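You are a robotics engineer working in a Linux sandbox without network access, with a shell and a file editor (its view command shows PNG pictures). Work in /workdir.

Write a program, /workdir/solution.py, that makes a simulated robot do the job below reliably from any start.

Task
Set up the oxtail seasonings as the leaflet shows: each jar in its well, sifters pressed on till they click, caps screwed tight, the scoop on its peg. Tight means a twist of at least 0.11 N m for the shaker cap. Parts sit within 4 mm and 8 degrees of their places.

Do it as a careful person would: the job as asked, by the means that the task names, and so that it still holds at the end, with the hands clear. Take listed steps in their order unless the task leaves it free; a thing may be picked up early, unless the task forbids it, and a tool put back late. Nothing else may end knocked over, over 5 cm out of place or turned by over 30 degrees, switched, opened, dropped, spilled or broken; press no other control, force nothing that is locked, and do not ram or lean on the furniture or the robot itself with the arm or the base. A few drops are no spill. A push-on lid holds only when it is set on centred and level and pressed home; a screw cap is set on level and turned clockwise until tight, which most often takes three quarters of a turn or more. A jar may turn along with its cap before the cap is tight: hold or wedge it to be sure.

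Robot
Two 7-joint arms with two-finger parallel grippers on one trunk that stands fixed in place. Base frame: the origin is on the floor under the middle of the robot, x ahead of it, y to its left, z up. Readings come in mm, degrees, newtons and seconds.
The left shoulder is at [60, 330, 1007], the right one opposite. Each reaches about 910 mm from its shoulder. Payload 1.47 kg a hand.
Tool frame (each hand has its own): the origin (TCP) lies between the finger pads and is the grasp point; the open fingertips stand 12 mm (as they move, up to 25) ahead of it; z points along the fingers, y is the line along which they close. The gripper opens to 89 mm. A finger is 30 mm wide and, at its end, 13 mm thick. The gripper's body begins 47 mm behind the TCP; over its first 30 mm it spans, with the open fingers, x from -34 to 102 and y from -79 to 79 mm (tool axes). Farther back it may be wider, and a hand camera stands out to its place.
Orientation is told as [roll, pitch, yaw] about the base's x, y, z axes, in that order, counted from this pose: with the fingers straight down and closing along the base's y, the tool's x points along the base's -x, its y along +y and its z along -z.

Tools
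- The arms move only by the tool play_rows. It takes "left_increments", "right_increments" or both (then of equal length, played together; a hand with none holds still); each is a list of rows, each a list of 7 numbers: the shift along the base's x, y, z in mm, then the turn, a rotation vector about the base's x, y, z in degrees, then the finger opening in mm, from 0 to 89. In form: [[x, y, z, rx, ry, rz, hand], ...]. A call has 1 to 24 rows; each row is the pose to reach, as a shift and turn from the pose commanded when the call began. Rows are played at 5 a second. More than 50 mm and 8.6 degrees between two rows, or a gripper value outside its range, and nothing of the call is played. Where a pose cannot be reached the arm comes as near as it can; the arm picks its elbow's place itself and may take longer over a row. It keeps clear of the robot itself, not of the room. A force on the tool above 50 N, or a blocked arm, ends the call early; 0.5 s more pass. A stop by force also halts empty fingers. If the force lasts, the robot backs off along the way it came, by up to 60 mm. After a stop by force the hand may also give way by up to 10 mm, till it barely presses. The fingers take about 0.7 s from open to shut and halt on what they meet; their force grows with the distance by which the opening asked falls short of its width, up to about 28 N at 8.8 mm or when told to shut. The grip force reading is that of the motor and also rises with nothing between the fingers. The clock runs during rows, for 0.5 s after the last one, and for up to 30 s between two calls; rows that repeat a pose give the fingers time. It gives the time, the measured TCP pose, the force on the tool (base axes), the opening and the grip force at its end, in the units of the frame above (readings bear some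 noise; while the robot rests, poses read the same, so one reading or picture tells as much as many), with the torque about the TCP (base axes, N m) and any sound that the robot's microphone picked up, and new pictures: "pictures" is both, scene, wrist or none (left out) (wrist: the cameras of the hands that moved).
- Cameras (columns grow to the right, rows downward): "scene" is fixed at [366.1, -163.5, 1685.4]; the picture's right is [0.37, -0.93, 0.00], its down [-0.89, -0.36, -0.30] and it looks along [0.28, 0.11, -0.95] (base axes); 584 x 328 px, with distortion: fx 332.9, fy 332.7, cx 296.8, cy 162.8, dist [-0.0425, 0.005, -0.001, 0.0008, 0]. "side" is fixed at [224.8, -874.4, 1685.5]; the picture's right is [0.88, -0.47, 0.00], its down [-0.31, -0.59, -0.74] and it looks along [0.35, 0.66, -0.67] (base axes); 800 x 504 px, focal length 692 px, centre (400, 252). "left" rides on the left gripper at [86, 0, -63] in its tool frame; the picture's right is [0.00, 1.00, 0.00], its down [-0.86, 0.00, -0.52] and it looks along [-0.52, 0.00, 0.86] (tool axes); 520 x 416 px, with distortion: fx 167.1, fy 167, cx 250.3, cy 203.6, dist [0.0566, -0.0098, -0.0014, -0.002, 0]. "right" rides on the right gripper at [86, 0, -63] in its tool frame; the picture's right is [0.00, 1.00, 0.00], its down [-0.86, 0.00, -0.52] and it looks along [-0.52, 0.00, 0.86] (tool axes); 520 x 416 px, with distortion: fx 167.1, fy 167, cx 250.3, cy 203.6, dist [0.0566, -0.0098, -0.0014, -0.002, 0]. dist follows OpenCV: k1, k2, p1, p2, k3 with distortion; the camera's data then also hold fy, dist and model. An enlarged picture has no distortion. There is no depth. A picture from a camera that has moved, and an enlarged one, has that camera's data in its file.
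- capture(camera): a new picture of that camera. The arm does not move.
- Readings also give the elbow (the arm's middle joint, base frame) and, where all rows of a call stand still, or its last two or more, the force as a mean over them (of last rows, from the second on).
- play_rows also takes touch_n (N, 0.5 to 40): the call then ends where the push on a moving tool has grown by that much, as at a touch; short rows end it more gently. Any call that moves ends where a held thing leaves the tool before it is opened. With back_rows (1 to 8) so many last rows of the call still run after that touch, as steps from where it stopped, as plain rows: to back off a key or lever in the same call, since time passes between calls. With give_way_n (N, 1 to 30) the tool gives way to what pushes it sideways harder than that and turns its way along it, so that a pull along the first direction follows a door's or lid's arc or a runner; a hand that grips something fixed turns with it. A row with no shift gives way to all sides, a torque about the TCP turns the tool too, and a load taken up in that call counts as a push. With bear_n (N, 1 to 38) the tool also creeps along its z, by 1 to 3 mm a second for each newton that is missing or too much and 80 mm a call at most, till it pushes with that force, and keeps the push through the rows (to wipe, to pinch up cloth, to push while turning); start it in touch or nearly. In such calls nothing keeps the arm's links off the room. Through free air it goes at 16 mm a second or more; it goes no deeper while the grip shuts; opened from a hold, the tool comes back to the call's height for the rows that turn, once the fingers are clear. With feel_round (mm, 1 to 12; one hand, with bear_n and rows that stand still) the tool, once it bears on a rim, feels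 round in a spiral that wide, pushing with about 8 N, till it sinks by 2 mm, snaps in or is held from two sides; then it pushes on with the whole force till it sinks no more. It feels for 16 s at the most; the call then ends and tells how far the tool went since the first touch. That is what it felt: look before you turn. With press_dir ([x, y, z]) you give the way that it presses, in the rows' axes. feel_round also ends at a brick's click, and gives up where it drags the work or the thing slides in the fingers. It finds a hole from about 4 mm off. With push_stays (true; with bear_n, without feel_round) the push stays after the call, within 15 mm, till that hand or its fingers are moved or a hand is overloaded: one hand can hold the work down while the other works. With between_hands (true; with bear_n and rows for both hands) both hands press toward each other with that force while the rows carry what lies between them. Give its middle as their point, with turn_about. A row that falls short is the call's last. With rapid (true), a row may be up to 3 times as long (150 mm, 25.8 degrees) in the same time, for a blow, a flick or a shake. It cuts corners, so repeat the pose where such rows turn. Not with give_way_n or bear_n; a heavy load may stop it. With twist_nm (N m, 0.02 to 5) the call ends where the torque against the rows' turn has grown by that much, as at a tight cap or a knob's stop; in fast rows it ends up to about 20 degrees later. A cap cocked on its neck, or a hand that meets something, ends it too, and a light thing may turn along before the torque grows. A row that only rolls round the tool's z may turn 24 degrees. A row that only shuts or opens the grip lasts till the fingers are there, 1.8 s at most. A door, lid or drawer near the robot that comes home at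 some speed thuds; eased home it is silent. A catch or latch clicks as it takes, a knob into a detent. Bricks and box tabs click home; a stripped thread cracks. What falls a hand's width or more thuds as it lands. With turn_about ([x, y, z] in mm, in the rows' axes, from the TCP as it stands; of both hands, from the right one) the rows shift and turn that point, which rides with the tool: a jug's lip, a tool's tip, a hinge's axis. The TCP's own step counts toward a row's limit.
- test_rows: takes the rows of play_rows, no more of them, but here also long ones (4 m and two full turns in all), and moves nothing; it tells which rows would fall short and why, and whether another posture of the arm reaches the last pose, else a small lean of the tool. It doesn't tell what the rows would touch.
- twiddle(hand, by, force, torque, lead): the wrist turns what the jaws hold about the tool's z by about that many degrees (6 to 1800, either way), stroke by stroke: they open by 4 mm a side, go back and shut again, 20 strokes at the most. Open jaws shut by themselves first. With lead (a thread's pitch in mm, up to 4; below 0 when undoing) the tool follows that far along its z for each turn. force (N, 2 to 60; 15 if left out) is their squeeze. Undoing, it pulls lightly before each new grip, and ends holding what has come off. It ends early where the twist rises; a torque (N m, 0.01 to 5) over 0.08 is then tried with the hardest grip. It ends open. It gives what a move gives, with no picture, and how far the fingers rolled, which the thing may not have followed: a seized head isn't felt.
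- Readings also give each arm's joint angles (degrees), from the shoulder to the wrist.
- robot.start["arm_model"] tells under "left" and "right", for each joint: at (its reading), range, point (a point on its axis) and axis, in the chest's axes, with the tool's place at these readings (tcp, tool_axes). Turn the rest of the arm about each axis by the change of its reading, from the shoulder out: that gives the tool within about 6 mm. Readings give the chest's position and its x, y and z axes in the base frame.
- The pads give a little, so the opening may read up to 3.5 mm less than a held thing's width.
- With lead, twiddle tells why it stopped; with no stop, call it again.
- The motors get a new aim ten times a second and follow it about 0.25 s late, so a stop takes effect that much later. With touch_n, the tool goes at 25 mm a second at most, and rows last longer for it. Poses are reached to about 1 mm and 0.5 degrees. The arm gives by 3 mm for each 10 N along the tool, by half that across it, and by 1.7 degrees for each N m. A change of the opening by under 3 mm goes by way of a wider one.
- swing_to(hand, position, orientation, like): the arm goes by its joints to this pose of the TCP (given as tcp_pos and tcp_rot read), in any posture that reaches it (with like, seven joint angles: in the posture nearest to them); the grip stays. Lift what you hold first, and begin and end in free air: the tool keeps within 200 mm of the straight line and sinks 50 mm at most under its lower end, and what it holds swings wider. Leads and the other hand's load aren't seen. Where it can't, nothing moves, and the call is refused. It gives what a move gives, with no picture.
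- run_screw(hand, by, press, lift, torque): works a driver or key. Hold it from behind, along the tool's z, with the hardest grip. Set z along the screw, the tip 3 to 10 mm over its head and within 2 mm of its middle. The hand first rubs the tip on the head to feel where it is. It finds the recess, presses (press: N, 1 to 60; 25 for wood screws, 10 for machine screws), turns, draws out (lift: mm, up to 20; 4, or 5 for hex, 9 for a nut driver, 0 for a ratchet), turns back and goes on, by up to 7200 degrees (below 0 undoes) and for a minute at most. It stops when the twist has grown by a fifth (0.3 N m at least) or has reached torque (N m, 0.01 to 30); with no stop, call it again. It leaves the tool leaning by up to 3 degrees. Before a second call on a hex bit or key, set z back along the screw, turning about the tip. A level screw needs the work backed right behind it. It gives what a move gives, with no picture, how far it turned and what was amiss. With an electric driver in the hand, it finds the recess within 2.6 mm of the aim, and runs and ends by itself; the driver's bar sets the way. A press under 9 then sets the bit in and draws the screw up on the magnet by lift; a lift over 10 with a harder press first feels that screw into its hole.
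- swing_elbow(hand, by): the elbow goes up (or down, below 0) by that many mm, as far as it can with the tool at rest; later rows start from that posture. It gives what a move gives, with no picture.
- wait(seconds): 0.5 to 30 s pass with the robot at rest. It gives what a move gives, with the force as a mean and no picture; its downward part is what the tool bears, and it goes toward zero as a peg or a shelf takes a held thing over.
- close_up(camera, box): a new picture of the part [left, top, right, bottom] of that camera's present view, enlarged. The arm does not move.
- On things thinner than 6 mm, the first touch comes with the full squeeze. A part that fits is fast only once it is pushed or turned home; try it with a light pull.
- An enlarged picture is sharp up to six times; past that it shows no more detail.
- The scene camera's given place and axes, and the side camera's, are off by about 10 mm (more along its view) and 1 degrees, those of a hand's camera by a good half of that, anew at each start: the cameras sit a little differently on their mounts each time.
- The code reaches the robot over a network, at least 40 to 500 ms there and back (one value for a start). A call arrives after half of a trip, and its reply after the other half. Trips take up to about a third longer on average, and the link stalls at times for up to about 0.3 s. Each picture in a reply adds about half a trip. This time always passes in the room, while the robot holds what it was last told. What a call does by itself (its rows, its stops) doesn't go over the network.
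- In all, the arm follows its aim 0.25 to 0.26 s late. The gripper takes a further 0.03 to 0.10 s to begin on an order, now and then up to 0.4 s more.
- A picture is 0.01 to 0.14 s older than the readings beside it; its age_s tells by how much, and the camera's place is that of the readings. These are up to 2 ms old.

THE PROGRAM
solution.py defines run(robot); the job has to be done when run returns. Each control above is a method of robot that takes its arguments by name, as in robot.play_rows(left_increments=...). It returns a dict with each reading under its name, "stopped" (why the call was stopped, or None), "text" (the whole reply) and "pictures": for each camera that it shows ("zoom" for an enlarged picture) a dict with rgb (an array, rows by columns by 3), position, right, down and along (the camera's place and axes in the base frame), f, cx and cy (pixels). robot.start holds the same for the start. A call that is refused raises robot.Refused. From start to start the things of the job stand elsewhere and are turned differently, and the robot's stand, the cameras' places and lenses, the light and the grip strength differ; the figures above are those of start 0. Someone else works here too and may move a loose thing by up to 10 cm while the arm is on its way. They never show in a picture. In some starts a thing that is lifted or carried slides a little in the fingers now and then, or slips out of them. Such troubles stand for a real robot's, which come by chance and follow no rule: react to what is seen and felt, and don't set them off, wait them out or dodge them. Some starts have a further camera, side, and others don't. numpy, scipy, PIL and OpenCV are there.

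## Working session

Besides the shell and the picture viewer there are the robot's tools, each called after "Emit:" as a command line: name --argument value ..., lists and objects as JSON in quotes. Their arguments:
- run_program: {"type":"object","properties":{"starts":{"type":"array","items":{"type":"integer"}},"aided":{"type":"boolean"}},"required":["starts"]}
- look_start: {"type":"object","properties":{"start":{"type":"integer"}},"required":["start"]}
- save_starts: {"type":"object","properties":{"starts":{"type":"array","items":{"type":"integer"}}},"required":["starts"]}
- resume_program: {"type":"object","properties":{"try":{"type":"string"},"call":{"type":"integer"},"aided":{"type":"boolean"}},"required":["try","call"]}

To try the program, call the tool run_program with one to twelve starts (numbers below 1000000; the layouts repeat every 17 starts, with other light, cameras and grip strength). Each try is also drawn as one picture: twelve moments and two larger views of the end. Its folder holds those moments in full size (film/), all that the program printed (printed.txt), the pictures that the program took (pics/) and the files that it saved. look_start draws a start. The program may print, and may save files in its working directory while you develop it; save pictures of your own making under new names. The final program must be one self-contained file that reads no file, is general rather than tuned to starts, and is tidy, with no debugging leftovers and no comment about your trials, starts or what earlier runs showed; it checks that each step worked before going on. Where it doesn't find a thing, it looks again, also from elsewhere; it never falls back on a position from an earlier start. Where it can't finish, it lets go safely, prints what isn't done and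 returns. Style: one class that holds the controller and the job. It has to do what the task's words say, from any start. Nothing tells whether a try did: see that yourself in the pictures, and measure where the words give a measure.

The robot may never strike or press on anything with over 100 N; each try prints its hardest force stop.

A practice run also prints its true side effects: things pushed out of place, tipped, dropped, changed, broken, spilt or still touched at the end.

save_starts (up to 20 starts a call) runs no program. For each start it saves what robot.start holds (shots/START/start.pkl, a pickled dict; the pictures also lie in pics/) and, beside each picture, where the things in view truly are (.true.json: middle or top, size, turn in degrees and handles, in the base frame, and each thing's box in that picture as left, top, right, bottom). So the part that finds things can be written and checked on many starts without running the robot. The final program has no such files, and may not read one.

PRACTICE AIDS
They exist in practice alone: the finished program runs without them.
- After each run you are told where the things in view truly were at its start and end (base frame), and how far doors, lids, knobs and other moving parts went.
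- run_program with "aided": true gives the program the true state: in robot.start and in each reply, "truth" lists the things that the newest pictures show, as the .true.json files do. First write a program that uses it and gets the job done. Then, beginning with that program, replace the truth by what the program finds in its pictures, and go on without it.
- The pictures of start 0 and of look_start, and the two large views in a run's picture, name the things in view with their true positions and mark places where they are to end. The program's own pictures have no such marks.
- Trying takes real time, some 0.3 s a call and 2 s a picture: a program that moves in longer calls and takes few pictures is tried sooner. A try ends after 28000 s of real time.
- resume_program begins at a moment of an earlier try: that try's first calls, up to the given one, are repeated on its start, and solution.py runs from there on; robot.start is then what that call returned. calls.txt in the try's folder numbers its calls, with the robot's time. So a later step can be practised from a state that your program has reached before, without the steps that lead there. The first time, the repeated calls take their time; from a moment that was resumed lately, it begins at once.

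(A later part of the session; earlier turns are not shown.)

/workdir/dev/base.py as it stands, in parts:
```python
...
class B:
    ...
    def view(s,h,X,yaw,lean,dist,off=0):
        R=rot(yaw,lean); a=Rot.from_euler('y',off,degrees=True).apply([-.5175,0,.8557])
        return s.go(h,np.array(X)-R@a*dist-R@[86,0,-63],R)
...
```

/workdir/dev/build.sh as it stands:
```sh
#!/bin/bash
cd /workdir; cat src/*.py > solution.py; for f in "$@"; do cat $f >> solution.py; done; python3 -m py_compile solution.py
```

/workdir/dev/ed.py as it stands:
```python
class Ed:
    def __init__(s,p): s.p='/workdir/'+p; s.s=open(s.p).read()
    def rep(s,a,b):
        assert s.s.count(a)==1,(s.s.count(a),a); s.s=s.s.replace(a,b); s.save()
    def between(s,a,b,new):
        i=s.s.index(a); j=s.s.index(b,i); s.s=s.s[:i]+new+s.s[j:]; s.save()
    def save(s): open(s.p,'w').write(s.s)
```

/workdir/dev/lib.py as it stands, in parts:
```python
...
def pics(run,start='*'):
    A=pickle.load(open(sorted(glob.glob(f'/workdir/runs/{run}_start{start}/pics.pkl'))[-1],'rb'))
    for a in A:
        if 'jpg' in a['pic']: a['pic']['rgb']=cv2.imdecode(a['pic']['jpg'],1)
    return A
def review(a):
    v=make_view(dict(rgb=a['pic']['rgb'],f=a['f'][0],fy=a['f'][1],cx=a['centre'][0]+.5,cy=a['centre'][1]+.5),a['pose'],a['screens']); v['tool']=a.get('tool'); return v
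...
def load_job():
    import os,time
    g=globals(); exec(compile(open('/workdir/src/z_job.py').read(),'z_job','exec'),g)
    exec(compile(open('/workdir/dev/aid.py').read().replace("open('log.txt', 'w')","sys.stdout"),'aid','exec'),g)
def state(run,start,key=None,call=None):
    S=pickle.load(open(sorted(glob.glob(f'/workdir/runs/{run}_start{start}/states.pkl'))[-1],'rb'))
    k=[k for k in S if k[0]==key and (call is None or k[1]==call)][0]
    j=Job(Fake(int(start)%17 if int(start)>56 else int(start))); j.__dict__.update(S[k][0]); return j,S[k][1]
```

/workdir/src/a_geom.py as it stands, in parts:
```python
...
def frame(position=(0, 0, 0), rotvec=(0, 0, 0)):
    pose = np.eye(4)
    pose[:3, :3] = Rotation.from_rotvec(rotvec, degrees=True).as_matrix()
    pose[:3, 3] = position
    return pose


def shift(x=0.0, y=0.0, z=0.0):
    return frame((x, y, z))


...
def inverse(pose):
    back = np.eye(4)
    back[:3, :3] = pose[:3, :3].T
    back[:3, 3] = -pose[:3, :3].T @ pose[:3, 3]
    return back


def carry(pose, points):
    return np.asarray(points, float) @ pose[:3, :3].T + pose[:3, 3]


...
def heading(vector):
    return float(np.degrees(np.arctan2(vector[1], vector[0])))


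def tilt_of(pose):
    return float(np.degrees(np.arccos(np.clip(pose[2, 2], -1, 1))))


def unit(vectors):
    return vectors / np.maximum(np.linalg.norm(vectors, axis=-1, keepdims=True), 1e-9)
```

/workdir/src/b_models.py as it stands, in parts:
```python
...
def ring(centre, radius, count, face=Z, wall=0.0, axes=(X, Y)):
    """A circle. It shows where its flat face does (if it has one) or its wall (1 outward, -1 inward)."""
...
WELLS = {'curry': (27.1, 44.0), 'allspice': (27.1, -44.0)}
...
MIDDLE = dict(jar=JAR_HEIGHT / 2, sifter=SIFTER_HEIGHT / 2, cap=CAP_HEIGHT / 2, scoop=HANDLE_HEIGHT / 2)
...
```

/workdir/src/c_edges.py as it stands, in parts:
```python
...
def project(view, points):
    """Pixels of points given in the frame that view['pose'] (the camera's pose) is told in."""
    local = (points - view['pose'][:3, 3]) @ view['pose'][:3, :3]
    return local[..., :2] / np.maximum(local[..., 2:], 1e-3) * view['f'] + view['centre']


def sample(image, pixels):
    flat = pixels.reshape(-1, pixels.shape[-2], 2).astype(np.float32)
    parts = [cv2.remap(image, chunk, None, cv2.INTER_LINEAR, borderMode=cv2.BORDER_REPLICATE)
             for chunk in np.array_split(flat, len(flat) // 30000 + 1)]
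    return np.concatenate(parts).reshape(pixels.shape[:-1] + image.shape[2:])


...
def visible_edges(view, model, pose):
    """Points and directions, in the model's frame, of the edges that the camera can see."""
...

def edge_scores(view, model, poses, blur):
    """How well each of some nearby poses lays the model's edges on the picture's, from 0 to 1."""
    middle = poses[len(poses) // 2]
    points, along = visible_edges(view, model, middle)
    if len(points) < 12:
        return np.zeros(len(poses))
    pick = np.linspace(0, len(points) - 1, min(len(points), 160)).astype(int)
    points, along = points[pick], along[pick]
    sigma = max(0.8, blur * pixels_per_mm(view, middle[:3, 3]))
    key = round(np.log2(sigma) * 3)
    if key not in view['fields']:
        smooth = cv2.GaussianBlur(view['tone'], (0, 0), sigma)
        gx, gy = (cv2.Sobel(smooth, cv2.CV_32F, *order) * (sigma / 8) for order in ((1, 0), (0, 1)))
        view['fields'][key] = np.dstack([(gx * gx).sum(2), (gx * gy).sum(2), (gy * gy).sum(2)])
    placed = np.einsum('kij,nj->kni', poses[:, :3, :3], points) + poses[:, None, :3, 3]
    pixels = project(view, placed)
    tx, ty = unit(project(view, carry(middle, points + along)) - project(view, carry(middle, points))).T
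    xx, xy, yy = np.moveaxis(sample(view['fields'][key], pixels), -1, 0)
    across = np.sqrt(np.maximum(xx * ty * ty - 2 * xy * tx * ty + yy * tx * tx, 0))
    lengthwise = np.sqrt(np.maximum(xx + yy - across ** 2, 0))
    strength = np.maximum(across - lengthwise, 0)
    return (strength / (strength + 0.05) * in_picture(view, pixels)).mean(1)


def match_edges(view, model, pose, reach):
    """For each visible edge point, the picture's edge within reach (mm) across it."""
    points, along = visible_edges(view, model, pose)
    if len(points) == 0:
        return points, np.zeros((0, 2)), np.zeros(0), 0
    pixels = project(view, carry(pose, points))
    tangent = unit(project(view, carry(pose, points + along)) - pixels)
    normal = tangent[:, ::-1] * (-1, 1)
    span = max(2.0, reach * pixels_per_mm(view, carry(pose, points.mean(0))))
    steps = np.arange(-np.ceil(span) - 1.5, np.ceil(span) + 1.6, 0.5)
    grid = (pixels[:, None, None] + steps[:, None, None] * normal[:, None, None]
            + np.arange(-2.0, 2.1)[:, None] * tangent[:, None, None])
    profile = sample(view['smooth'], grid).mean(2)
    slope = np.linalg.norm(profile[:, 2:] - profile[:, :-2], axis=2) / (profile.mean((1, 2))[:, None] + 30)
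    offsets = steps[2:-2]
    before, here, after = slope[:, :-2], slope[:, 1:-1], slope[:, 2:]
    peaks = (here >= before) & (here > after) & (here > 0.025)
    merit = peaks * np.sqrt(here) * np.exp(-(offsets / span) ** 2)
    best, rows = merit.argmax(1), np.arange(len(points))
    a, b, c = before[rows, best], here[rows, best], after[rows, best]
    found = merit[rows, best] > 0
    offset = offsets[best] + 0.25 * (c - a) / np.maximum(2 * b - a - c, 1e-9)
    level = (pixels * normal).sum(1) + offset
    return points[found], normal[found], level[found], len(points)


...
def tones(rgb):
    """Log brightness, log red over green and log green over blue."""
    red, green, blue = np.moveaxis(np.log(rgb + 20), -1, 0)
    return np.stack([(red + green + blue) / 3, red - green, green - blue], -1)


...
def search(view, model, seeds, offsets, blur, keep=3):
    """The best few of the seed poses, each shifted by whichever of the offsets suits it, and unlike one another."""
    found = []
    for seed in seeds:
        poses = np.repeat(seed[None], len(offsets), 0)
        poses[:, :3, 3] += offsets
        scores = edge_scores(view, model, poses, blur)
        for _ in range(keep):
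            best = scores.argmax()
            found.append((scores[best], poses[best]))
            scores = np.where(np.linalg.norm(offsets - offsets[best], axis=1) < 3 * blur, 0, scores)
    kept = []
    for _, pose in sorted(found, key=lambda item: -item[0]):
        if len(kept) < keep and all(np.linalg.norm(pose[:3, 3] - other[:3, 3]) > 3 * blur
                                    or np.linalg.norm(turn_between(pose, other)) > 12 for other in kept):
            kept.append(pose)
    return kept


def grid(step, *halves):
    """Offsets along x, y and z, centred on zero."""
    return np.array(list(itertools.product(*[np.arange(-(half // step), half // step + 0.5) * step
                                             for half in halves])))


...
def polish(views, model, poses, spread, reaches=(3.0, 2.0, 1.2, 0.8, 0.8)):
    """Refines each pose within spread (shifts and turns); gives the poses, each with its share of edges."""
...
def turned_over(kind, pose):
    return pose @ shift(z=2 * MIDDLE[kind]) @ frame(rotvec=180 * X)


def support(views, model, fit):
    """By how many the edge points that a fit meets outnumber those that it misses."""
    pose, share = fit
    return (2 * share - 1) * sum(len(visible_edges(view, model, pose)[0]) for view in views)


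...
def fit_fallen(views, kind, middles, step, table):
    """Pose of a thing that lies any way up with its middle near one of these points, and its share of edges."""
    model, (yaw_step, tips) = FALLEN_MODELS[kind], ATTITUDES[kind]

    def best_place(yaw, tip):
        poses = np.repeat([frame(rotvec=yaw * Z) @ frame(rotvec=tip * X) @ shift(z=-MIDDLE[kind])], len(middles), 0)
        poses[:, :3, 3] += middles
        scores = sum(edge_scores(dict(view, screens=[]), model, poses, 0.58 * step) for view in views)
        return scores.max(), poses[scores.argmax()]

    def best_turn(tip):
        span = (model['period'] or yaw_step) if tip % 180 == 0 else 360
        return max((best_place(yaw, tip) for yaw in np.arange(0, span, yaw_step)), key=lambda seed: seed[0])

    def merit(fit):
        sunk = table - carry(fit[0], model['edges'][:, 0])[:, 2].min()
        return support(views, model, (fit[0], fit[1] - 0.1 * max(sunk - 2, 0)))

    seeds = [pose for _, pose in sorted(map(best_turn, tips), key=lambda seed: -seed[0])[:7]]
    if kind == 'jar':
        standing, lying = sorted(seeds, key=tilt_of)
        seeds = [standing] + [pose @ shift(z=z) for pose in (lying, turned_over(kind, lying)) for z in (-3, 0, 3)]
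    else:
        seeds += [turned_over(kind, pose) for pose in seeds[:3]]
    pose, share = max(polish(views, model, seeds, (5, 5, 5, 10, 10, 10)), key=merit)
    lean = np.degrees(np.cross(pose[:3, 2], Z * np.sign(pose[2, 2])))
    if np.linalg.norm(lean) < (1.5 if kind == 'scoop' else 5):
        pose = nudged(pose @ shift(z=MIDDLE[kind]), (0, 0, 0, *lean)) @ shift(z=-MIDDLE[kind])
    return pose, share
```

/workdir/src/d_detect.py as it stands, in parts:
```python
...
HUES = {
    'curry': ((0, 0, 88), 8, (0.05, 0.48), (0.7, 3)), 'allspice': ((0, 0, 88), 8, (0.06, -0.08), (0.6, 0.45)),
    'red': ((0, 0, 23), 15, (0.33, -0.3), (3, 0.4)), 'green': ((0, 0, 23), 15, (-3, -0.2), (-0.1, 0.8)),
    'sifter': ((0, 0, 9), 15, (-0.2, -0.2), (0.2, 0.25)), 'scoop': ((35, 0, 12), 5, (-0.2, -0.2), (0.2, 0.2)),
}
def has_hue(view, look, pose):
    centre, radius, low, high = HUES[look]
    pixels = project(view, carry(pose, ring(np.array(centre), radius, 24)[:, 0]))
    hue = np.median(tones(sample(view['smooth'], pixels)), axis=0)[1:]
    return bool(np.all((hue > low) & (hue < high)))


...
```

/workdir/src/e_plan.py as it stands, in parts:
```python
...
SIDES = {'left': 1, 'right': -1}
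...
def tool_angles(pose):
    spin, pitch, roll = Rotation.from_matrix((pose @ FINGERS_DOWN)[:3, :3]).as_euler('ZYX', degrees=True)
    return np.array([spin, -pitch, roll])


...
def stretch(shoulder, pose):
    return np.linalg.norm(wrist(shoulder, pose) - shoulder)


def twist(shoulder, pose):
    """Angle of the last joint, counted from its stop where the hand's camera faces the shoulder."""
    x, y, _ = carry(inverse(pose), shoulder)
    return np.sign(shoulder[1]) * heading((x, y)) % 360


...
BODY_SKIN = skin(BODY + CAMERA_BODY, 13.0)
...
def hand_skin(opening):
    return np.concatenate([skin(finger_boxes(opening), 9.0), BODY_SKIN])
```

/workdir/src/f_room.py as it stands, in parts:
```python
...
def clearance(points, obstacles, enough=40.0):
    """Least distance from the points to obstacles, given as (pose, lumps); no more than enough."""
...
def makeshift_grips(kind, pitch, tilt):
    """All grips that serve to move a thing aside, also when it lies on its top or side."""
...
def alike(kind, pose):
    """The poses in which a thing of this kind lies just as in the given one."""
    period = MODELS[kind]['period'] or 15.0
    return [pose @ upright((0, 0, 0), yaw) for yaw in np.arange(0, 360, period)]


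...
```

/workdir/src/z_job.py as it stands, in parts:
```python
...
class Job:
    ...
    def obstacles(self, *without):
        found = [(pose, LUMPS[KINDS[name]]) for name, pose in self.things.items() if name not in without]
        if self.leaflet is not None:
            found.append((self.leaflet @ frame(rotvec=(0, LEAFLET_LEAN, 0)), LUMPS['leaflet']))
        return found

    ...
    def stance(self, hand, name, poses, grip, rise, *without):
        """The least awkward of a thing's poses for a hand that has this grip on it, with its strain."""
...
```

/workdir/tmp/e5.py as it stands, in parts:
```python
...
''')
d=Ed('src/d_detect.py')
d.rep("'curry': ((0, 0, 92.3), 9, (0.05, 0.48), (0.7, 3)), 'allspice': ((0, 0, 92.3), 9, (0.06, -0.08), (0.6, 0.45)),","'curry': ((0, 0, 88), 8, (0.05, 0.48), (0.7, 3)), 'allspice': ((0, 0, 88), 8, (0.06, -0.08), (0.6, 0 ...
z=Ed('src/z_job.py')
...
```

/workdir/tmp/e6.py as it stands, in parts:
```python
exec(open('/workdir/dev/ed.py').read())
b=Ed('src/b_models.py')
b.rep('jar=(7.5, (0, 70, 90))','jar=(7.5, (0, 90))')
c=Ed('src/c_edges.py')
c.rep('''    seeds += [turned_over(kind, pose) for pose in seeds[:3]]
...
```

Emit:
run_program --starts '[1,2,3,5,7,9]' --aided true

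```text
start 1: the program crashed; ended at 1003 s after 306 calls; force stops 0; side effects: none; picture: runs/034_start1/film.png
truly, at the start (base frame, mm): square curry jar middle [575.0, 53.0, 790.0], turned 82.0 degrees; square allspice jar middle [606.0, 275.0, 790.0], turned 136.0 degrees; measuring scoop middle [802.0, -16.0, 749.0], turned -65.0 degrees; sifter middle [565.0, 166.0, 744.0], turned -21.0 degrees; shaker cap middle [612.0, -79.0, 751.0], turned -174.0 degrees; sifter middle [553.0, -155.0, 744.0], turned -39.0 degrees; shaker cap middle [699.0, 227.0, 751.0], turned -120.0 degrees; large curried oxtail piece middle [586.0, -424.0, 761.0], turned 131.0 degrees; large curried oxtail piece middle [654.0, -425.0, 761.0], turned -70.0 degrees
truly, at the end (base frame, mm): square curry jar middle [742.0, 104.0, 799.0], turned -180.0 degrees; square allspice jar middle [606.0, 275.0, 790.0], turned 136.0 degrees; measuring scoop middle [802.0, -16.0, 749.0], turned -65.0 degrees; sifter middle [565.0, 166.0, 744.0], turned -21.0 degrees; shaker cap middle [612.0, -79.0, 751.0], turned -174.0 degrees; sifter middle [553.0, -155.0, 744.0], turned -39.0 degrees; shaker cap middle [699.0, 227.0, 751.0], turned -120.0 degrees; small curried oxtail piece middle [583.0, -498.0, 761.0], turned -70.0 degrees; large curried oxtail piece middle [586.0, -424.0, 761.0], turned 131.0 degrees; large curried oxtail piece middle [587.0, -575.0, 761.0], turned 64.0 degrees; butcher tray middle [620.0, -500.0, 747.0], turned -90.0 degrees; pepper sauce pot middle [595.0, 690.0, 756.0], turned -90.0 degrees; large curried oxtail piece middle [654.0, -500.0, 761.0], turned -3.0 degrees
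Traceback (most recent call last):
  File "solution.py", line 1898, in run
    try: Topple(Spy(robot)).run()
         ~~~~~~~~~~~~~~~~~~~~~~^^
  File "solution.py", line 1746, in run
    self.work()
    ~~~~~~~~~^^
  File "solution.py", line 1728, in work
    if not self.put(jar):
           ~~~~~~~~^^^^^
  File "solution.py", line 1893, in put
    return KINDS[name] == 'jar' and super().put(name, jar)
                                    ~~~~~~~~~~~^^^^^^^^^^^
  File "solution.py", line 1822, in method
    out = getattr(super(Aid, self), name)(*a, **k)
  File "solution.py", line 1616, in put
    if self.missing() and not self.survey():
                              ~~~~~~~~~~~^^
  File "solution.py", line 1822, in method
    out = getattr(super(Aid, self), name)(*a, **k)
  File "solution.py", line 1241, in survey
    self.park(*SIDES)
    ~~~~~~~~~^^^^^^^^
  File "solution.py", line 1054, in park
    self.follow(hand, path)
    ~~~~~~~~~~~^^^^^^^^^^^^
  File "solution.py", line 951, in follow
    if not self.play(hand, part + part[-1:] * (2 * last), trust * last, **options):
           ~~~~~~~~~^^^^^^^^^^^^^^^^^^^^^^^^^^^^^^^^^^^^^^^^^^^^^^^^^^^^^^^^^^^^^^
  File "solution.py", line 1828, in play
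    ok = super().play(hand, poses, trust, **options)
  File "solution.py", line 942, in play
    self.now = self.robot.play_rows(**self.rows(hand, poses), **options)
               ~~~~~~~~~~~~~~~~~~~~^^^^^^^^^^^^^^^^^^^^^^^^^^^^^^^^^^^^^
  File "solution.py", line 1789, in call
    if self.n > CUT[0] or out.get("time", 0) > CUT[1]: raise RuntimeError('practice cut off')
                                                       ^^^^^^^^^^^^^^^^^^^^^^^^^^^^^^^^^^^^^^
RuntimeError: practice cut off

start 2: the program crashed; ended at 1002 s after 300 calls; force stops 0; side effects: none; picture: runs/034_start2/film.png
truly, at the start (base frame, mm): square curry jar middle [638.0, 242.0, 790.0], turned -121.0 degrees; square allspice jar middle [728.0, 268.0, 790.0], turned -13.0 degrees; measuring scoop middle [570.0, 51.0, 749.0], turned -86.0 degrees; sifter middle [859.0, -173.0, 744.0], turned -180.0 degrees; shaker cap middle [697.0, -313.0, 751.0], turned 64.0 degrees; sifter middle [605.0, -255.0, 744.0], turned -84.0 degrees; shaker cap middle [571.0, -115.0, 751.0], turned 92.0 degrees; pepper sauce pot middle [595.0, 690.0, 756.0], turned -90.0 degrees; large curried oxtail piece middle [586.0, -424.0, 761.0], turned 131.0 degrees
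truly, at the end (base frame, mm): square curry jar middle [649.0, 113.0, 782.0], turned -91.0 degrees; square allspice jar middle [728.0, 268.0, 790.0], turned -13.0 degrees; measuring scoop middle [570.0, 51.0, 749.0], turned -86.0 degrees; sifter middle [859.0, -173.0, 744.0], turned -180.0 degrees; shaker cap middle [697.0, -313.0, 751.0], turned 64.0 degrees; sifter middle [605.0, -255.0, 744.0], turned -84.0 degrees; shaker cap middle [571.0, -115.0, 751.0], turned 92.0 degrees; small curried oxtail piece middle [654.0, -576.0, 761.0], turned -3.0 degrees; large curried oxtail piece middle [654.0, -500.0, 761.0], turned -3.0 degrees; large curried oxtail piece middle [587.0, -575.0, 761.0], turned 64.0 degrees; small curried oxtail piece middle [583.0, -498.0, 761.0], turned -70.0 degrees; butcher tray middle [620.0, -500.0, 747.0], turned -90.0 degrees; large curried oxtail piece middle [654.0, -425.0, 761.0], turned -70.0 degrees; large curried oxtail piece middle [586.0, -424.0, 761.0], turned 131.0 degrees; marinating rack middle [799.0, -500.0, 761.0], turned -90.0 degrees; scotch bonnet pepper middle [825.0, -727.0, 756.0], turned -40.0 degrees
Traceback (most recent call last):
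  File "solution.py", line 1898, in run
    try: Topple(Spy(robot)).run()
         ~~~~~~~~~~~~~~~~~~~~~~^^
  File "solution.py", line 1746, in run
    self.work()
    ~~~~~~~~~^^
  File "solution.py", line 1728, in work
    if not self.put(jar):
           ~~~~~~~~^^^^^
  File "solution.py", line 1893, in put
    return KINDS[name] == 'jar' and super().put(name, jar)
                                    ~~~~~~~~~~~^^^^^^^^^^^
  File "solution.py", line 1822, in method
    out = getattr(super(Aid, self), name)(*a, **k)
  File "solution.py", line 1616, in put
    if self.missing() and not self.survey():
                              ~~~~~~~~~~~^^
  File "solution.py", line 1822, in method
    out = getattr(super(Aid, self), name)(*a, **k)
  File "solution.py", line 1250, in survey
    self.find(hand, inspected)
    ~~~~~~~~~^^^^^^^^^^^^^^^^^
  File "solution.py", line 1227, in find
    pose = self.inspect(name, eye, carry(guess, LOOKS[look][2] * Z))
  File "solution.py", line 1822, in method
    out = getattr(super(Aid, self), name)(*a, **k)
  File "solution.py", line 1116, in inspect
    self.travel(hand, self.lookout(hand, ray.mean(0), turn, pitch, 170 - top / 4))
    ~~~~~~~~~~~^^^^^^^^^^^^^^^^^^^^^^^^^^^^^^^^^^^^^^^^^^^^^^^^^^^^^^^^^^^^^^^^^^^
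  File "solution.py", line 1041, in travel
    return path is not None and self.follow(hand, path) and self.arrived(hand, goal)
                                ~~~~~~~~~~~^^^^^^^^^^^^
  File "solution.py", line 951, in follow
    if not self.play(hand, part + part[-1:] * (2 * last), trust * last, **options):
           ~~~~~~~~~^^^^^^^^^^^^^^^^^^^^^^^^^^^^^^^^^^^^^^^^^^^^^^^^^^^^^^^^^^^^^^
  File "solution.py", line 1828, in play
    ok = super().play(hand, poses, trust, **options)
  File "solution.py", line 942, in play
    self.now = self.robot.play_rows(**self.rows(hand, poses), **options)
               ~~~~~~~~~~~~~~~~~~~~^^^^^^^^^^^^^^^^^^^^^^^^^^^^^^^^^^^^^
  File "solution.py", line 1789, in call
    if self.n > CUT[0] or out.get("time", 0) > CUT[1]: raise RuntimeError('practice cut off')
                                                       ^^^^^^^^^^^^^^^^^^^^^^^^^^^^^^^^^^^^^^
RuntimeError: practice cut off

start 3: the program ran to its end; ended at 202 s after 90 calls; force stops 0; side effects: none; picture: runs/034_start3/film.png
truly, at the start (base frame, mm): square curry jar middle [552.0, 228.0, 790.0], turned 135.0 degrees; square allspice jar middle [687.0, 418.0, 790.0], turned 152.0 degrees; measuring scoop middle [657.0, -22.0, 749.0], turned 128.0 degrees; sifter middle [740.0, -150.0, 744.0], turned 142.0 degrees; shaker cap middle [551.0, -10.0, 751.0], turned 32.0 degrees; sifter middle [610.0, -216.0, 744.0], turned -56.0 degrees; shaker cap middle [798.0, -22.0, 751.0], turned 99.0 degrees; large curried oxtail piece middle [586.0, -324.0, 761.0], turned 131.0 degrees; large curried oxtail piece middle [654.0, -325.0, 761.0], turned -70.0 degrees; small curried oxtail piece middle [583.0, -398.0, 761.0], turned -70.0 degrees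; butcher tray middle [620.0, -400.0, 747.0], turned -90.0 degrees; large curried oxtail piece middle [654.0, -400.0, 761.0], turned -3.0 degrees
truly, at the end (base frame, mm): square curry jar middle [552.0, 228.0, 790.0], turned 135.0 degrees; square allspice jar middle [793.0, 87.0, 763.0], turned -97.0 degrees; measuring scoop middle [657.0, -22.0, 749.0], turned 128.0 degrees; sifter middle [740.0, -150.0, 744.0], turned 142.0 degrees; shaker cap middle [551.0, -10.0, 751.0], turned 32.0 degrees; sifter middle [610.0, -216.0, 744.0], turned -56.0 degrees; shaker cap middle [798.0, -22.0, 751.0], turned 99.0 degrees; large curried oxtail piece middle [587.0, -475.0, 761.0], turned 64.0 degrees; small curried oxtail piece middle [583.0, -398.0, 761.0], turned -70.0 degrees; large curried oxtail piece middle [586.0, -324.0, 761.0], turned 131.0 degrees; butcher tray middle [620.0, -400.0, 747.0], turned -90.0 degrees; small curried oxtail piece middle [654.0, -476.0, 761.0], turned -3.0 degrees
Not done: the curry jar in its well; the allspice jar in its well; the sifter clicked on the curry jar; the sifter clicked on the allspice jar; the cap tight on the curry jar; the cap tight on the allspice jar; the scoop on its peg

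start 5: the program ran to its end; ended at 494 s after 211 calls; force stops 0; side effects: none; picture: runs/034_start5/film.png
truly, at the start (base frame, mm): square curry jar middle [578.0, 267.0, 790.0], turned 60.0 degrees; square allspice jar middle [826.0, 186.0, 790.0], turned 25.0 degrees; measuring scoop middle [710.0, -76.0, 749.0], turned 93.0 degrees; sifter middle [752.0, 237.0, 744.0], turned 104.0 degrees; shaker cap middle [560.0, 141.0, 751.0], turned -161.0 degrees; sifter middle [831.0, -59.0, 744.0], turned -4.0 degrees; shaker cap middle [607.0, -147.0, 751.0], turned 150.0 degrees; large curried oxtail piece middle [586.0, -374.0, 761.0], turned 131.0 degrees; large curried oxtail piece middle [654.0, -375.0, 761.0], turned -70.0 degrees; small curried oxtail piece middle [583.0, -448.0, 761.0], turned -70.0 degrees
truly, at the end (base frame, mm): square curry jar middle [722.0, 155.0, 798.0], turned 0.0 degrees; square allspice jar middle [721.0, 67.0, 798.0], turned 0.0 degrees; measuring scoop middle [710.0, -76.0, 749.0], turned 93.0 degrees; sifter middle [752.0, 237.0, 744.0], turned 104.0 degrees; shaker cap middle [560.0, 141.0, 751.0], turned -161.0 degrees; sifter middle [831.0, -59.0, 744.0], turned -4.0 degrees; shaker cap middle [607.0, -147.0, 751.0], turned 150.0 degrees; large curried oxtail piece middle [587.0, -525.0, 761.0], turned 64.0 degrees; small curried oxtail piece middle [583.0, -448.0, 761.0], turned -70.0 degrees; large curried oxtail piece middle [586.0, -374.0, 761.0], turned 131.0 degrees; butcher tray middle [620.0, -450.0, 747.0], turned -90.0 degrees; small curried oxtail piece middle [654.0, -526.0, 761.0], turned -3.0 degrees; large curried oxtail piece middle [654.0, -450.0, 761.0], turned -3.0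 degrees
Not done: the sifter clicked on the curry jar; the sifter clicked on the allspice jar; the cap tight on the curry jar; the cap tight on the allspice jar; the scoop on its peg

start 7: the program ran to its end; ended at 807 s after 347 calls; force stops 0; side effects: none; picture: runs/034_start7/film.png
truly, at the start (base frame, mm): square curry jar middle [563.0, 152.0, 790.0], turned -49.0 degrees; square allspice jar middle [738.0, 171.0, 790.0], turned -103.0 degrees; measuring scoop middle [825.0, -59.0, 749.0], turned -76.0 degrees; sifter middle [584.0, 5.0, 744.0], turned 84.0 degrees; shaker cap middle [627.0, -218.0, 751.0], turned 83.0 degrees; sifter middle [680.0, -396.0, 744.0], turned -34.0 degrees; shaker cap middle [733.0, -213.0, 751.0], turned 173.0 degrees; small curried oxtail piece middle [583.0, -598.0, 761.0], turned -70.0 degrees; large curried oxtail piece middle [587.0, -675.0, 761.0], turned 64.0 degrees; large curried oxtail piece middle [587.0, -524.0, 761.0], turned 131.0 degrees; butcher tray middle [620.0, -600.0, 747.0], turned -90.0 degrees; large curried oxtail piece middle [654.0, -600.0, 761.0], turned -3.0 degrees; small curried oxtail piece middle [654.0, -676.0, 761.0], turned -3.0 degrees; large curried oxtail piece middle [654.0, -525.0, 761.0], turned -70.0 degrees
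truly, at the end (base frame, mm): square curry jar middle [688.0, 100.0, 763.0], turned 135.0 degrees; square allspice jar middle [722.0, -83.0, 798.0], turned 0.0 degrees; measuring scoop middle [825.0, -59.0, 749.0], turned -76.0 degrees; sifter middle [584.0, 5.0, 744.0], turned 84.0 degrees; shaker cap middle [627.0, -218.0, 751.0], turned 83.0 degrees; sifter middle [680.0, -396.0, 744.0], turned -34.0 degrees; shaker cap middle [733.0, -213.0, 751.0], turned 173.0 degrees; large curried oxtail piece middle [587.0, -524.0, 761.0], turned 131.0 degrees; small curried oxtail piece middle [583.0, -598.0, 761.0], turned -70.0 degrees; pepper sauce pot middle [595.0, 590.0, 756.0], turned -90.0 degrees; butcher tray middle [620.0, -600.0, 747.0], turned -90.0 degrees; large curried oxtail piece middle [654.0, -525.0, 761.0], turned -70.0 degrees
Not found: curry
Not done: the curry jar in its well; the sifter clicked on the curry jar; the sifter clicked on the allspice jar; the cap tight on the curry jar; the cap tight on the allspice jar; the scoop on its peg

start 9: the program ran to its end; ended at 577 s after 215 calls; force stops 0; side effects: none; picture: runs/034_start9/film.png
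truly, at the start (base frame, mm): square curry jar middle [731.0, 109.0, 790.0], turned 32.0 degrees; square allspice jar middle [598.0, 113.0, 790.0], turned 1.0 degrees; measuring scoop middle [730.0, 235.0, 749.0], turned -158.0 degrees; sifter middle [721.0, -299.0, 744.0], turned -33.0 degrees; shaker cap middle [590.0, -122.0, 751.0], turned 31.0 degrees; sifter middle [570.0, -285.0, 744.0], turned -152.0 degrees; shaker cap middle [731.0, -220.0, 751.0], turned -86.0 degrees
truly, at the end (base frame, mm): square curry jar middle [722.0, 3.0, 798.0], turned 90.0 degrees; square allspice jar middle [722.0, -83.0, 798.0], turned 0.0 degrees; measuring scoop middle [730.0, 235.0, 749.0], turned -158.0 degrees; sifter middle [721.0, -299.0, 744.0], turned -33.0 degrees; shaker cap middle [590.0, -122.0, 751.0], turned 31.0 degrees; sifter middle [570.0, -285.0, 744.0], turned -152.0 degrees; shaker cap middle [731.0, -220.0, 751.0], turned -86.0 degrees; large curried oxtail piece middle [587.0, -524.0, 761.0], turned 131.0 degrees; small curried oxtail piece middle [583.0, -598.0, 761.0], turned -70.0 degrees; pepper sauce pot middle [595.0, 590.0, 756.0], turned -90.0 degrees; large curried oxtail piece middle [587.0, -675.0, 761.0], turned 64.0 degrees; butcher tray middle [620.0, -600.0, 747.0], turned -90.0 degrees
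Not done: the sifter clicked on the curry jar; the sifter clicked on the allspice jar; the cap tight on the curry jar; the cap tight on the allspice jar; the scoop on its peg
```

```bash
cd /workdir; for s in 1 2 3 5 7 9; do echo == $s; grep "DROP\|fallen\|>take\|REJ\|^<\|meetings\|>set_down\|held \(True\|False\)\|left the tool" runs/034_start$s/log.txt | sed 's/\.0\b//g; s/ prior off[^ ]* yaw[^ ]* tilt[^ ]*//' | cut -c1-125 | head -19; done
```

```text
== 1
>take curry left [79,-5,0] [0,0,68] @53
DROP curry from [4,37,72]
<seat False
  p31 fallen jar 0.62 [737.3,104.4,797.1] tilt 83 off[-4.9,0.4,-1.9] yaw-0 tilt83/71
>take curry left [-0,7,1] [-14,0,50.5] @89
  p33 examine left curry 0.79 moved [-3.3,-0.5,0] off[-8.7,0.1,-1.9] yaw9 tilt83/71 REJECTED
<take False
  p43 fallen jar 0.65 [736.8,104.4,797.9] tilt 84 off[-5.4,0.4,-1.1] yaw1 tilt84/71
>take curry left [1,6,1] [-14,0,50.5] @115
  p45 examine left curry 0.79 moved [-3.6,-1.4,0] off[-9.8,-0.3,-1.1] yaw12 tilt84/71 REJECTED
<take False
  p55 fallen jar 0.65 [737.3,104.2,797.5] tilt 82 off[-4.9,0.2,-1.5] yaw1 tilt82/71
>take curry left [0,8,1] [-14,0,50.5] @141
  p57 examine left curry 0.79 moved [-3.3,-0.8,0] off[-8.2,-0.2,-1.5] yaw8 tilt82/71 REJECTED
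<take False
  p67 fallen jar 0.60 [732.5,103.6,797.2] tilt 92 off[-9.3,-0.4,-1.8] yaw1 tilt92/71
  p70 fallen jar 0.57 [733.2,104,796.3] tilt 93 off[-8.6,0,-2.7] yaw-1 tilt93/71
  p74 fallen jar 0.52 [735.3,104.6,789.2] tilt 88 off[-6.9,0.6,-9.8] yaw1 tilt88/71
  p77 fallen jar 0.51 [737.5,104.8,794] tilt 89 off[-4.7,0.8,-5] yaw8 tilt89/71
== 2
>take curry left [149,-5,-0] [0,0,68] @54
DROP curry from [59,47,85]
<seat False
  p31 fallen jar 0.57 [643.1,112.9,783.3] tilt 95 off[-5.7,-0.1,1.3] yaw0 tilt95/118
  p34 fallen jar 0.56 [644.3,113.3,781.4] tilt 96 off[-4.5,0.3,-0.6] yaw-0 tilt96/118
  p38 fallen jar 0.38 [730.6,278.3,785.8] tilt 91 off[2.6,10.4,-4.2] yaw0 tilt91/0
  p42 fallen jar 0.58 [645.5,113.6,784.9] tilt 96 off[-3.3,0.6,2.9] yaw2 tilt96/118
  p45 fallen jar 0.49 [647,112.4,787.5] tilt 99 off[-1.8,-0.6,5.5] yaw5 tilt99/118
  p49 fallen jar 0.37 [582.4,-424.4,760.3] tilt 90 off[-66.4,-537.5,-21.7] yaw-1 tilt90/118
  p52 fallen jar 0.09 [987.3,-385.5,762.7] tilt 90 off[338.3,-498.3,-19.3] yaw0 tilt90/118
  p56 fallen jar 0.41 [651.1,-483.2,762.6] tilt 88 off[2.1,-596.4,-19.4] yaw-9 tilt88/118
  p59 fallen jar 0.34 [652.6,-577.3,761.7] tilt 92 off[3.8,-690.3,-20.3] yaw2 tilt92/118
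  p63 fallen jar 0.54 [642.9,113,782.9] tilt 94 off[-5.9,0,0.9] yaw0 tilt94/118
  p66 fallen jar 0.56 [644.7,112.8,787.1] tilt 98 off[-4.2,-0.2,5.2] yaw0 tilt98/118
  p70 fallen jar 0.43 [730.6,274,794.1] tilt 83 off[2.6,6.2,4.1] yaw0 tilt83/0
  p73 fallen jar 0.46 [661.9,114.2,777.4] tilt 91 off[12.7,1.2,-4.6] yaw1 tilt91/118
  p77 fallen jar 0.55 [641.5,114.1,782] tilt 92 off[-7.3,1.1,0] yaw1 tilt92/118
  p80 fallen jar 0.51 [669.3,113.5,795.4] tilt 95 off[20.5,0.5,13.4] yaw0 tilt95/118
  p84 fallen jar 0.36 [581.7,-429,761.2] tilt 88 off[-67.1,-541.9,-20.8] yaw28 tilt88/118
== 3
>take allspice left [152,-5,0] [0,0,68] @52
DROP allspice from [57,-22,85]
<seat False
  p31 fallen jar 0.81 [793.1,87.3,762.4] tilt 89 off[0.1,0.5,-0.6] yaw-0 tilt89/90
<put_aside False
<put False
== 5
>take allspice left [-155,-30,0] [0,0,68] @52
DROP allspice from [52,-61,85]
<seat False
  p31 fallen jar 0.83 [709.5,112.4,798.7] tilt 90 off[0.6,0.2,-0.3] yaw-36 tilt90/90
>take allspice left [128,-50,0] [-14,0,50.5] @89
>set_down left @100
  p34 held True 1.00 [4.4,0.6,-0.8] 4 now off[-0.1,1.4,-1.9] yaw-0 tilt4/0
>take allspice left [-120,-5,-0] [0,0,68] @111
  p38 held True 0.77 [-0.9,0.9,-0.3] 0 now off[0.5,0.5,-0.9] yaw-0 tilt1/0
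>take curry left [150,-0,0] [0,0,68] @131
DROP curry from [-51,79,77]
<seat False
  p50 fallen jar 0.78 [570.5,242.7,763] tilt 90 off[0.7,0.7,0] yaw0 tilt90/90
>take curry left [167,-45,-1] [-14,0,50.5] @165
>set_down left @175
  p53 held True 0.89 [0.1,0.6,0.3] 0 now off[-0.6,1.2,-0.3] yaw-1 tilt0/0
>take curry left [-120,-0,-0] [0,0,68] @186
  p57 held True 0.81 [-0.8,0.8,-0.2] 0 now off[0.8,0.1,-0.4] yaw0 tilt0/0
== 7
>take allspice left [167,-25,0] [0,0,68] @55
DROP allspice from [66,108,86]
<seat False
  p31 fallen jar 0.91 [750.8,152.7,762.8] tilt 90 off[0.8,-0.5,-0.2] yaw-23 tilt90/90
>take allspice left [109,-50,0] [-14,0,50.5] @93
>set_down left @104
  p34 held True 0.98 [4.8,-1.1,-2.2] 5 now off[-0.7,0.8,-1.6] yaw0 tilt5/0
<confirm False
>take allspice right [-85,-5,-0] [0,0,68] @122
  p40 held True 0.79 [0.1,0.4,-0.9] 0 now off[-0.5,-0.2,-0.4] yaw-0 tilt1/0
>take curry left [130,-15,0] [0,0,68] @146
DROP curry from [-84,147,45]
<seat False
  p52 fallen jar 0.82 [688.1,99.5,762.8] tilt 90 off[-0.1,-0.5,-0.2] yaw31 tilt90/90
>take curry right [-14,25,0] [-14,0,50.5] @183
  p53 examine right curry 0.91 moved [-1.7,0.9,0] off[-1.9,0,-0.2] yaw43 tilt90/90 REJECTED
<take False
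  p62 fallen jar 0.82 [688.1,99.5,762.3] tilt 90 off[-0.1,-0.5,-0.7] yaw31 tilt90/90
>take curry right [-14,25,-0] [-14,0,50.5] @209
== 9
>take allspice right [-179,-5,0] [0,0,68] @53
DROP allspice from [-83,116,56]
<seat False
  p31 fallen jar 0.64 [614.1,82,789.3] tilt 0 off[0.1,-1,-0.9] yaw0 tilt0/0
>take allspice right [172,-5,0] [0,0,68] @90
  p34 held True 0.81 [1.1,0.7,-1.3] 0 now off[-0.4,-0.9,-0.1] yaw-0 tilt0/0
>take curry left [122,-15,0] [0,0,68] @115
DROP curry from [8,65,76]
<seat False
  p46 fallen jar 0.47 [700.7,16.9,830.5] tilt 0 off[-2.3,-3.1,4.3] yaw-2 tilt0/0
  p49 fallen jar 0.45 [647.7,-525.9,764] tilt 89 off[-74.1,-442.9,-34] yaw0 tilt89/0
  p53 fallen jar 0.15 [762.7,231.3,763.3] tilt 89 off[59.9,211.4,-62.7] yaw-38 tilt89/0
  p56 fallen jar 0.60 [704.3,20.7,826.1] tilt 0 off[1.3,0.7,-0.1] yaw3 tilt0/0
>take curry left [171,-15,-0] [0,0,68] @190
  p59 held False 0.48 [0,0,0] 0 now off[0.8,-1.8,-0.3] yaw-0 tilt0/1
```

```bash
cd /workdir; cat > tmp/e7.py <<'EOF'
exec(open('/workdir/dev/ed.py').read())
c=Ed('src/c_edges.py')
c.between('def edge_scores(','    sigma = max(0.8','''def edge_scores(view, model, pose, offsets, blur):
    """How well the pose, shifted by each of the offsets, lays the model's edges on the picture's, from 0 to 1."""
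    middle = frame(offsets[len(offsets) // 2]) @ pose
    points, along = visible_edges(view, model, middle)
    if len(points) < 12:
        return np.zeros(len(offsets))
    pick = np.linspace(0, len(points) - 1, min(len(points), 160)).astype(int)
    points, along = points[pick], along[pick]
''')
c.between("    placed = np.einsum(","def match_edges(",'''    local = carry(inverse(view['pose']) @ pose, points).astype(np.float32)
    x, y, z = local.T[:, None] + (offsets @ view['pose'][:3, :3]).astype(np.float32).T[..., None]
    (fx, fy), (cx, cy) = view['f'].tolist(), view['centre'].tolist()
    xx, xy, yy = (cv2.remap(field, x / z * fx + cx, y / z * fy + cy, cv2.INTER_LINEAR) for field in view['fields'][key])
    tangent = unit(project(view, carry(middle, points + along)) - project(view, carry(middle, points)))
    tx, ty = tangent.astype(np.float32).T
    across = np.maximum(xx * (ty * ty) - xy * (2 * tx * ty) + yy * (tx * tx), 0)
    strength = np.maximum(np.sqrt(across) - np.sqrt(np.maximum(xx + yy - across, 0)), 0)
    return (strength / (strength + 0.05)).mean(1)


''')
c.rep("view['fields'][key] = np.dstack([(gx * gx).sum(2), (gx * gy).sum(2), (gy * gy).sum(2)])","view['fields'][key] = [np.float32(product.sum(2)) for product in (gx * gx, gx * gy, gy * gy)]")
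c.rep('''        poses = np.repeat(seed[None], len(offsets), 0)
        poses[:, :3, 3] += offsets
        scores = edge_scores(view, model, poses, blur)
''','''        scores = edge_scores(view, model, seed, offsets, blur)
''')
c.rep("found.append((scores[best], poses[best]))","found.append((scores[best], frame(offsets[best]) @ seed))")
c.between('''    def best_place(yaw, tip):''','''    pose, share = max(polish(views, model, seeds, (5, 5, 5, 10''','''    def best_of(poses, offsets, blur):
        scores = np.array([sum(edge_scores(dict(view, screens=[]), model, pose, offsets, blur) for view in views)
                           for pose in poses])
        pose, offset = np.unravel_index(scores.argmax(), scores.shape)
        return scores.max(), frame(offsets[offset]) @ poses[pose]

    def attitudes(tip):
        span = (model['period'] or yaw_step) if tip % 180 == 0 else 360
        return [frame(rotvec=yaw * Z) @ frame(rotvec=tip * X) @ shift(z=-MIDDLE[kind])
                for yaw in np.arange(0, span, yaw_step)]

    def leaning(pose, leans):
        return [pose @ frame(MIDDLE[kind] * Z, lean * X) @ shift(z=-MIDDLE[kind]) for lean in leans]

    def merit(fit):
        sunk = table - carry(fit[0], model['edges'][:, 0])[:, 2].min()
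        return support(views, model, (fit[0], fit[1] - 0.1 * max(sunk - 2, 0)))

    seeds = sorted((best_of(attitudes(tip), middles, 0.58 * step) for tip in tips), key=lambda seed: -seed[0])
    seeds = [pose for _, pose in seeds[:7]]
    if kind == 'jar':
        standing, lying = sorted(seeds, key=tilt_of)
        groups = [[standing]] + [leaning(pose, leans) for pose in (lying, turned_over(kind, lying))
                                 for leans in ((-40, -32, -24, -16), (-8, 0, 8), (16, 24, 32, 40))]
        seeds = [best_of(group, grid(2.5, 15, 15, 15), 1.5)[1] for group in groups]
    else:
        seeds += [turned_over(kind, pose) for pose in seeds[:3]]
''')
d=Ed('src/d_detect.py')
d.rep('''    centre, radius, low, high = HUES[look]
''','''    centre, radius, low, high = HUES[look]
    if look in WELLS and tilt_of(pose) > 45:
        centre = 22 * Z + 21 * unit(carry(inverse(pose), view['pose'][:3, 3]) * (1, 1, 0))
''')
d.rep("'curry': ((0, 0, 88), 8, (0.05, 0.48), (0.7, 3)), 'allspice': ((0, 0, 88), 8, (0.06, -0.08), (0.6, 0.45)),","'curry': ((0, 0, 92.3), 9, (0.05, 0.48), (0.7, 3)), 'allspice': ((0, 0, 92.3), 9, (0.06, -0.08), (0.6, 0.45)),")
EOF
python3 tmp/e7.py; sed -i 's/int(start)%17 if/int(start)%17 if/' dev/lib.py; time timeout 570 python3 dev/ev_inspect.py jar 034:1:2 034:2:2 034:9:1 034:3:1 034:7:2 033:130:4 033:135:2 033:126:1 | cut -c1-200
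```

```text
1 p31 curry old 0.62 [737.3,104.4,797.1] tilt 83 off[-4.9,0.4,-1.9] yaw-0 tilt83/71 -> 0.74 [742.5 104.  799. ] tilt 71 axis 0 hue [1, 1, 1] OK 11s
1 p43 curry old 0.65 [736.8,104.4,797.9] tilt 84 off[-5.4,0.4,-1.1] yaw1 tilt84/71 -> 0.75 [742.5 104.1 799.4] tilt 71 axis 0 hue [1, 1, 1] OK 11s
2 p31 curry old 0.57 [643.1,112.9,783.3] tilt 95 off[-5.7,-0.1,1.3] yaw0 tilt95/118 -> 0.75 [649.3 113.7 782.4] tilt 117 axis 179 hue [0, 1, 1] OK 12s
2 p34 curry old 0.56 [644.3,113.3,781.4] tilt 96 off[-4.5,0.3,-0.6] yaw-0 tilt96/118 -> 0.79 [649.7 113.9 782.5] tilt 118 axis 179 hue [1, 1, 1] OK 12s
9 p31 allspice old 0.64 [614.1,82.0,789.3] tilt 0 off[0.1,-1.0,-0.9] yaw0 tilt0/0 -> 0.66 [614.   82.1 789.3] tilt 0 axis 148 hue [1, 1, 1] OK 6s
3 p31 allspice old 0.81 [793.1,87.3,762.4] tilt 89 off[0.1,0.5,-0.6] yaw-0 tilt89/90 -> 0.80 [793.   87.2 762.4] tilt 89 axis -97 hue [1, 1, 1] OK 12s
7 p31 allspice old 0.91 [750.8,152.7,762.8] tilt 90 off[0.8,-0.5,-0.2] yaw-23 tilt90/90 -> 0.91 [750.8 152.7 762.8] tilt 90 axis 109 hue [1, 1, 1] OK 7s
7 p52 curry old 0.82 [688.1,99.5,762.8] tilt 90 off[-0.1,-0.5,-0.2] yaw31 tilt90/90 -> 0.81 [688.1  99.5 762.8] tilt 90 axis -14 hue [1, 1, 1] OK 9s
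130 p30 curry old 0.47 [720.3,151.6,803.8] tilt 88 -> 0.70 [720.7 123.2 799.3] tilt 96 axis -90 hue [1, 1, 0] OK 12s
130 p33 curry old 0.50 [720.9,113.5,795.5] tilt 0 -> 0.86 [721.2 123.  798.9] tilt 96 axis -89 hue [1, 1, 1] OK 11s
130 p36 allspice old 0.72 [555.7,42.7,789.9] tilt 0 -> 0.69 [555.7  42.7 790. ] tilt 0 axis 149 hue [1, 1, 1] OK 11s
130 p40 curry old 0.48 [725.4,116.4,812.1] tilt 180 -> 0.77 [720.9 123.2 799.1] tilt 96 axis -90 hue [1, 1, 0] OK 11s
135 p34 allspice old 0.48 [819.9,110.9,765.3] tilt 94 -> 0.80 [828.2 140.4 762.6] tilt 90 axis 75 hue [1, 1, 1] OK 7s
135 p37 allspice old 0.46 [826.9,143.4,770.9] tilt 91 -> 0.82 [828.2 140.3 762.6] tilt 90 axis 75 hue [1, 1, 1] OK 6s
126 p38 allspice old 0.54 [747.5,155.9,785.5] tilt 90 -> 0.64 [743.6 144.6 764.3] tilt 93 axis 83 hue [1, 0, 0] no 6s
real	1m16.718s
user	2m26.532s
sys	0m2.199s
```

```bash
cd /workdir; cat > tmp/t.py <<'EOF'
exec(open('/workdir/dev/lib.py').read()); load_job()
j,a=state('034','3','put_aside'); P=j.things['allspice']
print(carry(P,50*Z),P[:3,2],j.leaflet[:3,3],heading(j.leaflet[:3,0]),j.things['rack'][:3,3])
for pitch in (-50,-40,-30,-20,-10,0,10,25):
  for hand in SIDES:
    for cost,grip in makeshift_grips('jar',pitch,90):
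        for pose in alike('jar',P):
            t=pose@grip; sh=j.shoulder[hand]
            if t[2,2]<-0.55 and stretch(sh,t)<660:
                pts=carry(t,hand_skin(62))
                print(hand,pitch,tool_angles(t),f'stretch {stretch(sh,t):.0f} twist {twist(sh,t):.0f} room',[(i,round(float(clearance(pts,[o],20)),1)) for i,o in enumerate(j.obstacles('allspice')) if clearance(pts,[o],20)<20], round(carry(t,BODY_SKIN)[:,2].min()-740), j.stance(hand,'allspice',[pose],grip,25)[0])
print(list(j.things))
EOF
python3 tmp/t.py
```

```text
[793.16  87.83 762.44] [-0.13 -0.99  0.01] [822.   276.   739.07] -4.5 [694.73 160.41 739.07]
['rack', 'red', 'green', 'curry', 'first sifter', 'second sifter', 'scoop', 'allspice']
```

```bash
cd /workdir; python3 - <<'EOF'
exec(open('/workdir/dev/ed.py').read())
d=Ed('src/d_detect.py')
d.between("    if look in WELLS and tilt_of(pose) > 45:","def find_leaflet","""    centres = [np.array(centre)]
    if look in WELLS and tilt_of(pose) > 45:
        centres = [87 * Z, 22 * Z + 21 * unit(carry(inverse(pose), view['pose'][:3, 3]) * (1, 1, 0))]
    pixels = project(view, carry(pose, [ring(centre, radius, 24)[:, 0] for centre in centres]))
    hues = np.median(tones(sample(view['smooth'], pixels)), axis=1)[:, 1:]
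    return bool(np.all((hues > low) & (hues < high), axis=1).any())


""")
EOF
cat > tmp/t.py <<'EOF'
exec(open('/workdir/dev/lib.py').read())
for run,st,i in (('034',1,33),('034',7,53),('034',5,32),('034',5,33),('034',7,32),('034',7,33),('034',5,51),('034',5,52)):
    a=pics(run,st)[i]; print(a['name'],has_hue(review(a),a['name'],a['fit']),has_hue(review(a),{'curry':'allspice','allspice':'curry'}[a['name']],a['fit']))
EOF
python3 tmp/t.py; python3 dev/ev_inspect.py jar 033:126:2 | cut -c1-200; python3 dev/ev_inspect.py scoop 031:117:3 031:119:2 031:115:2 033:133:2| cut -c1-200;  python3 dev/ev_inspect.py sifter 029:104:2 | cut -c1-200; dev/build.sh dev/aid.py
```

```text
curry True False
curry True False
allspice True False
allspice True False
allspice True False
allspice True False
curry True False
curry True False
126 p38 allspice old 0.54 [747.5,155.9,785.5] tilt 90 -> 0.64 [743.6 144.6 764.3] tilt 93 axis 83 hue [1, 1, 1] OK 9s
126 p41 allspice old 0.72 [743.6,142.7,763.7] tilt 93 -> 0.86 [744.1 146.  763.1] tilt 90 axis 84 hue [1, 1, 1] OK 9s
117 p51 scoop old 0.81 [793.7,236.3,746.3] tilt 180 -> 0.81 [793.7 235.9 743.2] tilt 3 axis 165 hue [1, 1, 1] OK 9s
117 p72 scoop old 0.78 [567.4,56.9,746.9] tilt 180 -> 0.81 [567.4  57.  749.1] tilt 176 axis 150 hue [1, 1, 1] OK 17s
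119 p58 scoop old 0.85 [652.9,-50.9,755.4] tilt 15 -> 0.84 [652.8 -51.  755.5] tilt 15 axis -16 hue [1, 1, 1] OK 16s
115 p76 scoop old 0.87 [761.4,171.1,743.1] tilt 4 -> 0.86 [761.4 171.1 743.2] tilt 4 axis -163 hue [1, 1, 1] OK 16s
133 p57 scoop old 0.71 [645.4,44.5,762.5] tilt 92 -> 0.72 [645.5  44.5 762.4] tilt 92 axis 173 hue [1, 1, 1] OK 18s
133 p80 scoop old 0.97 [561.2,-18.4,745.1] tilt 0 -> 0.97 [561.2 -18.4 745.1] tilt 0 axis -125 hue [1, 1, 1] OK 11s
Still running in the background as job /tmp/bash_jobs.1000/df0595c7ae69 (pid 3722).
```

```bash
cd /workdir; ps aux | grep ev_inspect | head -5; cat /tmp/bash_jobs.1000/df0595c7ae69/stderr | tail -5; kill -- -$(cat /tmp/bash_jobs.1000/df0595c7ae69/pid); grep -c ">inspect" runs/029_start104/log.txt; ls -la runs/029_start104 | head -12
```

```text
agent     3776  0.0  0.0   4320  2628 ?        S    01:27   0:00 grep ev_inspect
0
total 47144
drwxr-xr-x   2 agent agent     4096 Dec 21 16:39 .
drwxr-xr-x 111 agent agent     4096 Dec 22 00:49 ..
-rw-r--r--   1 agent agent     6109 Jan  1  1970 calls.txt
-rw-r--r--   1 agent agent  1654974 Jan  1  1970 film.png
-rw-r--r--   1 agent agent    32110 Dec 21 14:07 log.txt
-rw-r--r--   1 agent agent 31833240 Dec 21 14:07 pics.pkl
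-rw-r--r--   1 agent agent       20 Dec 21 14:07 printed.txt
-rw-r--r--   1 agent agent    88961 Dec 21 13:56 solution.py
-rw-r--r--   1 agent agent 14636232 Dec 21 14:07 states.pkl
```

```bash
cd /workdir; dev/build.sh dev/aid.py
```

```text
(no output)
```

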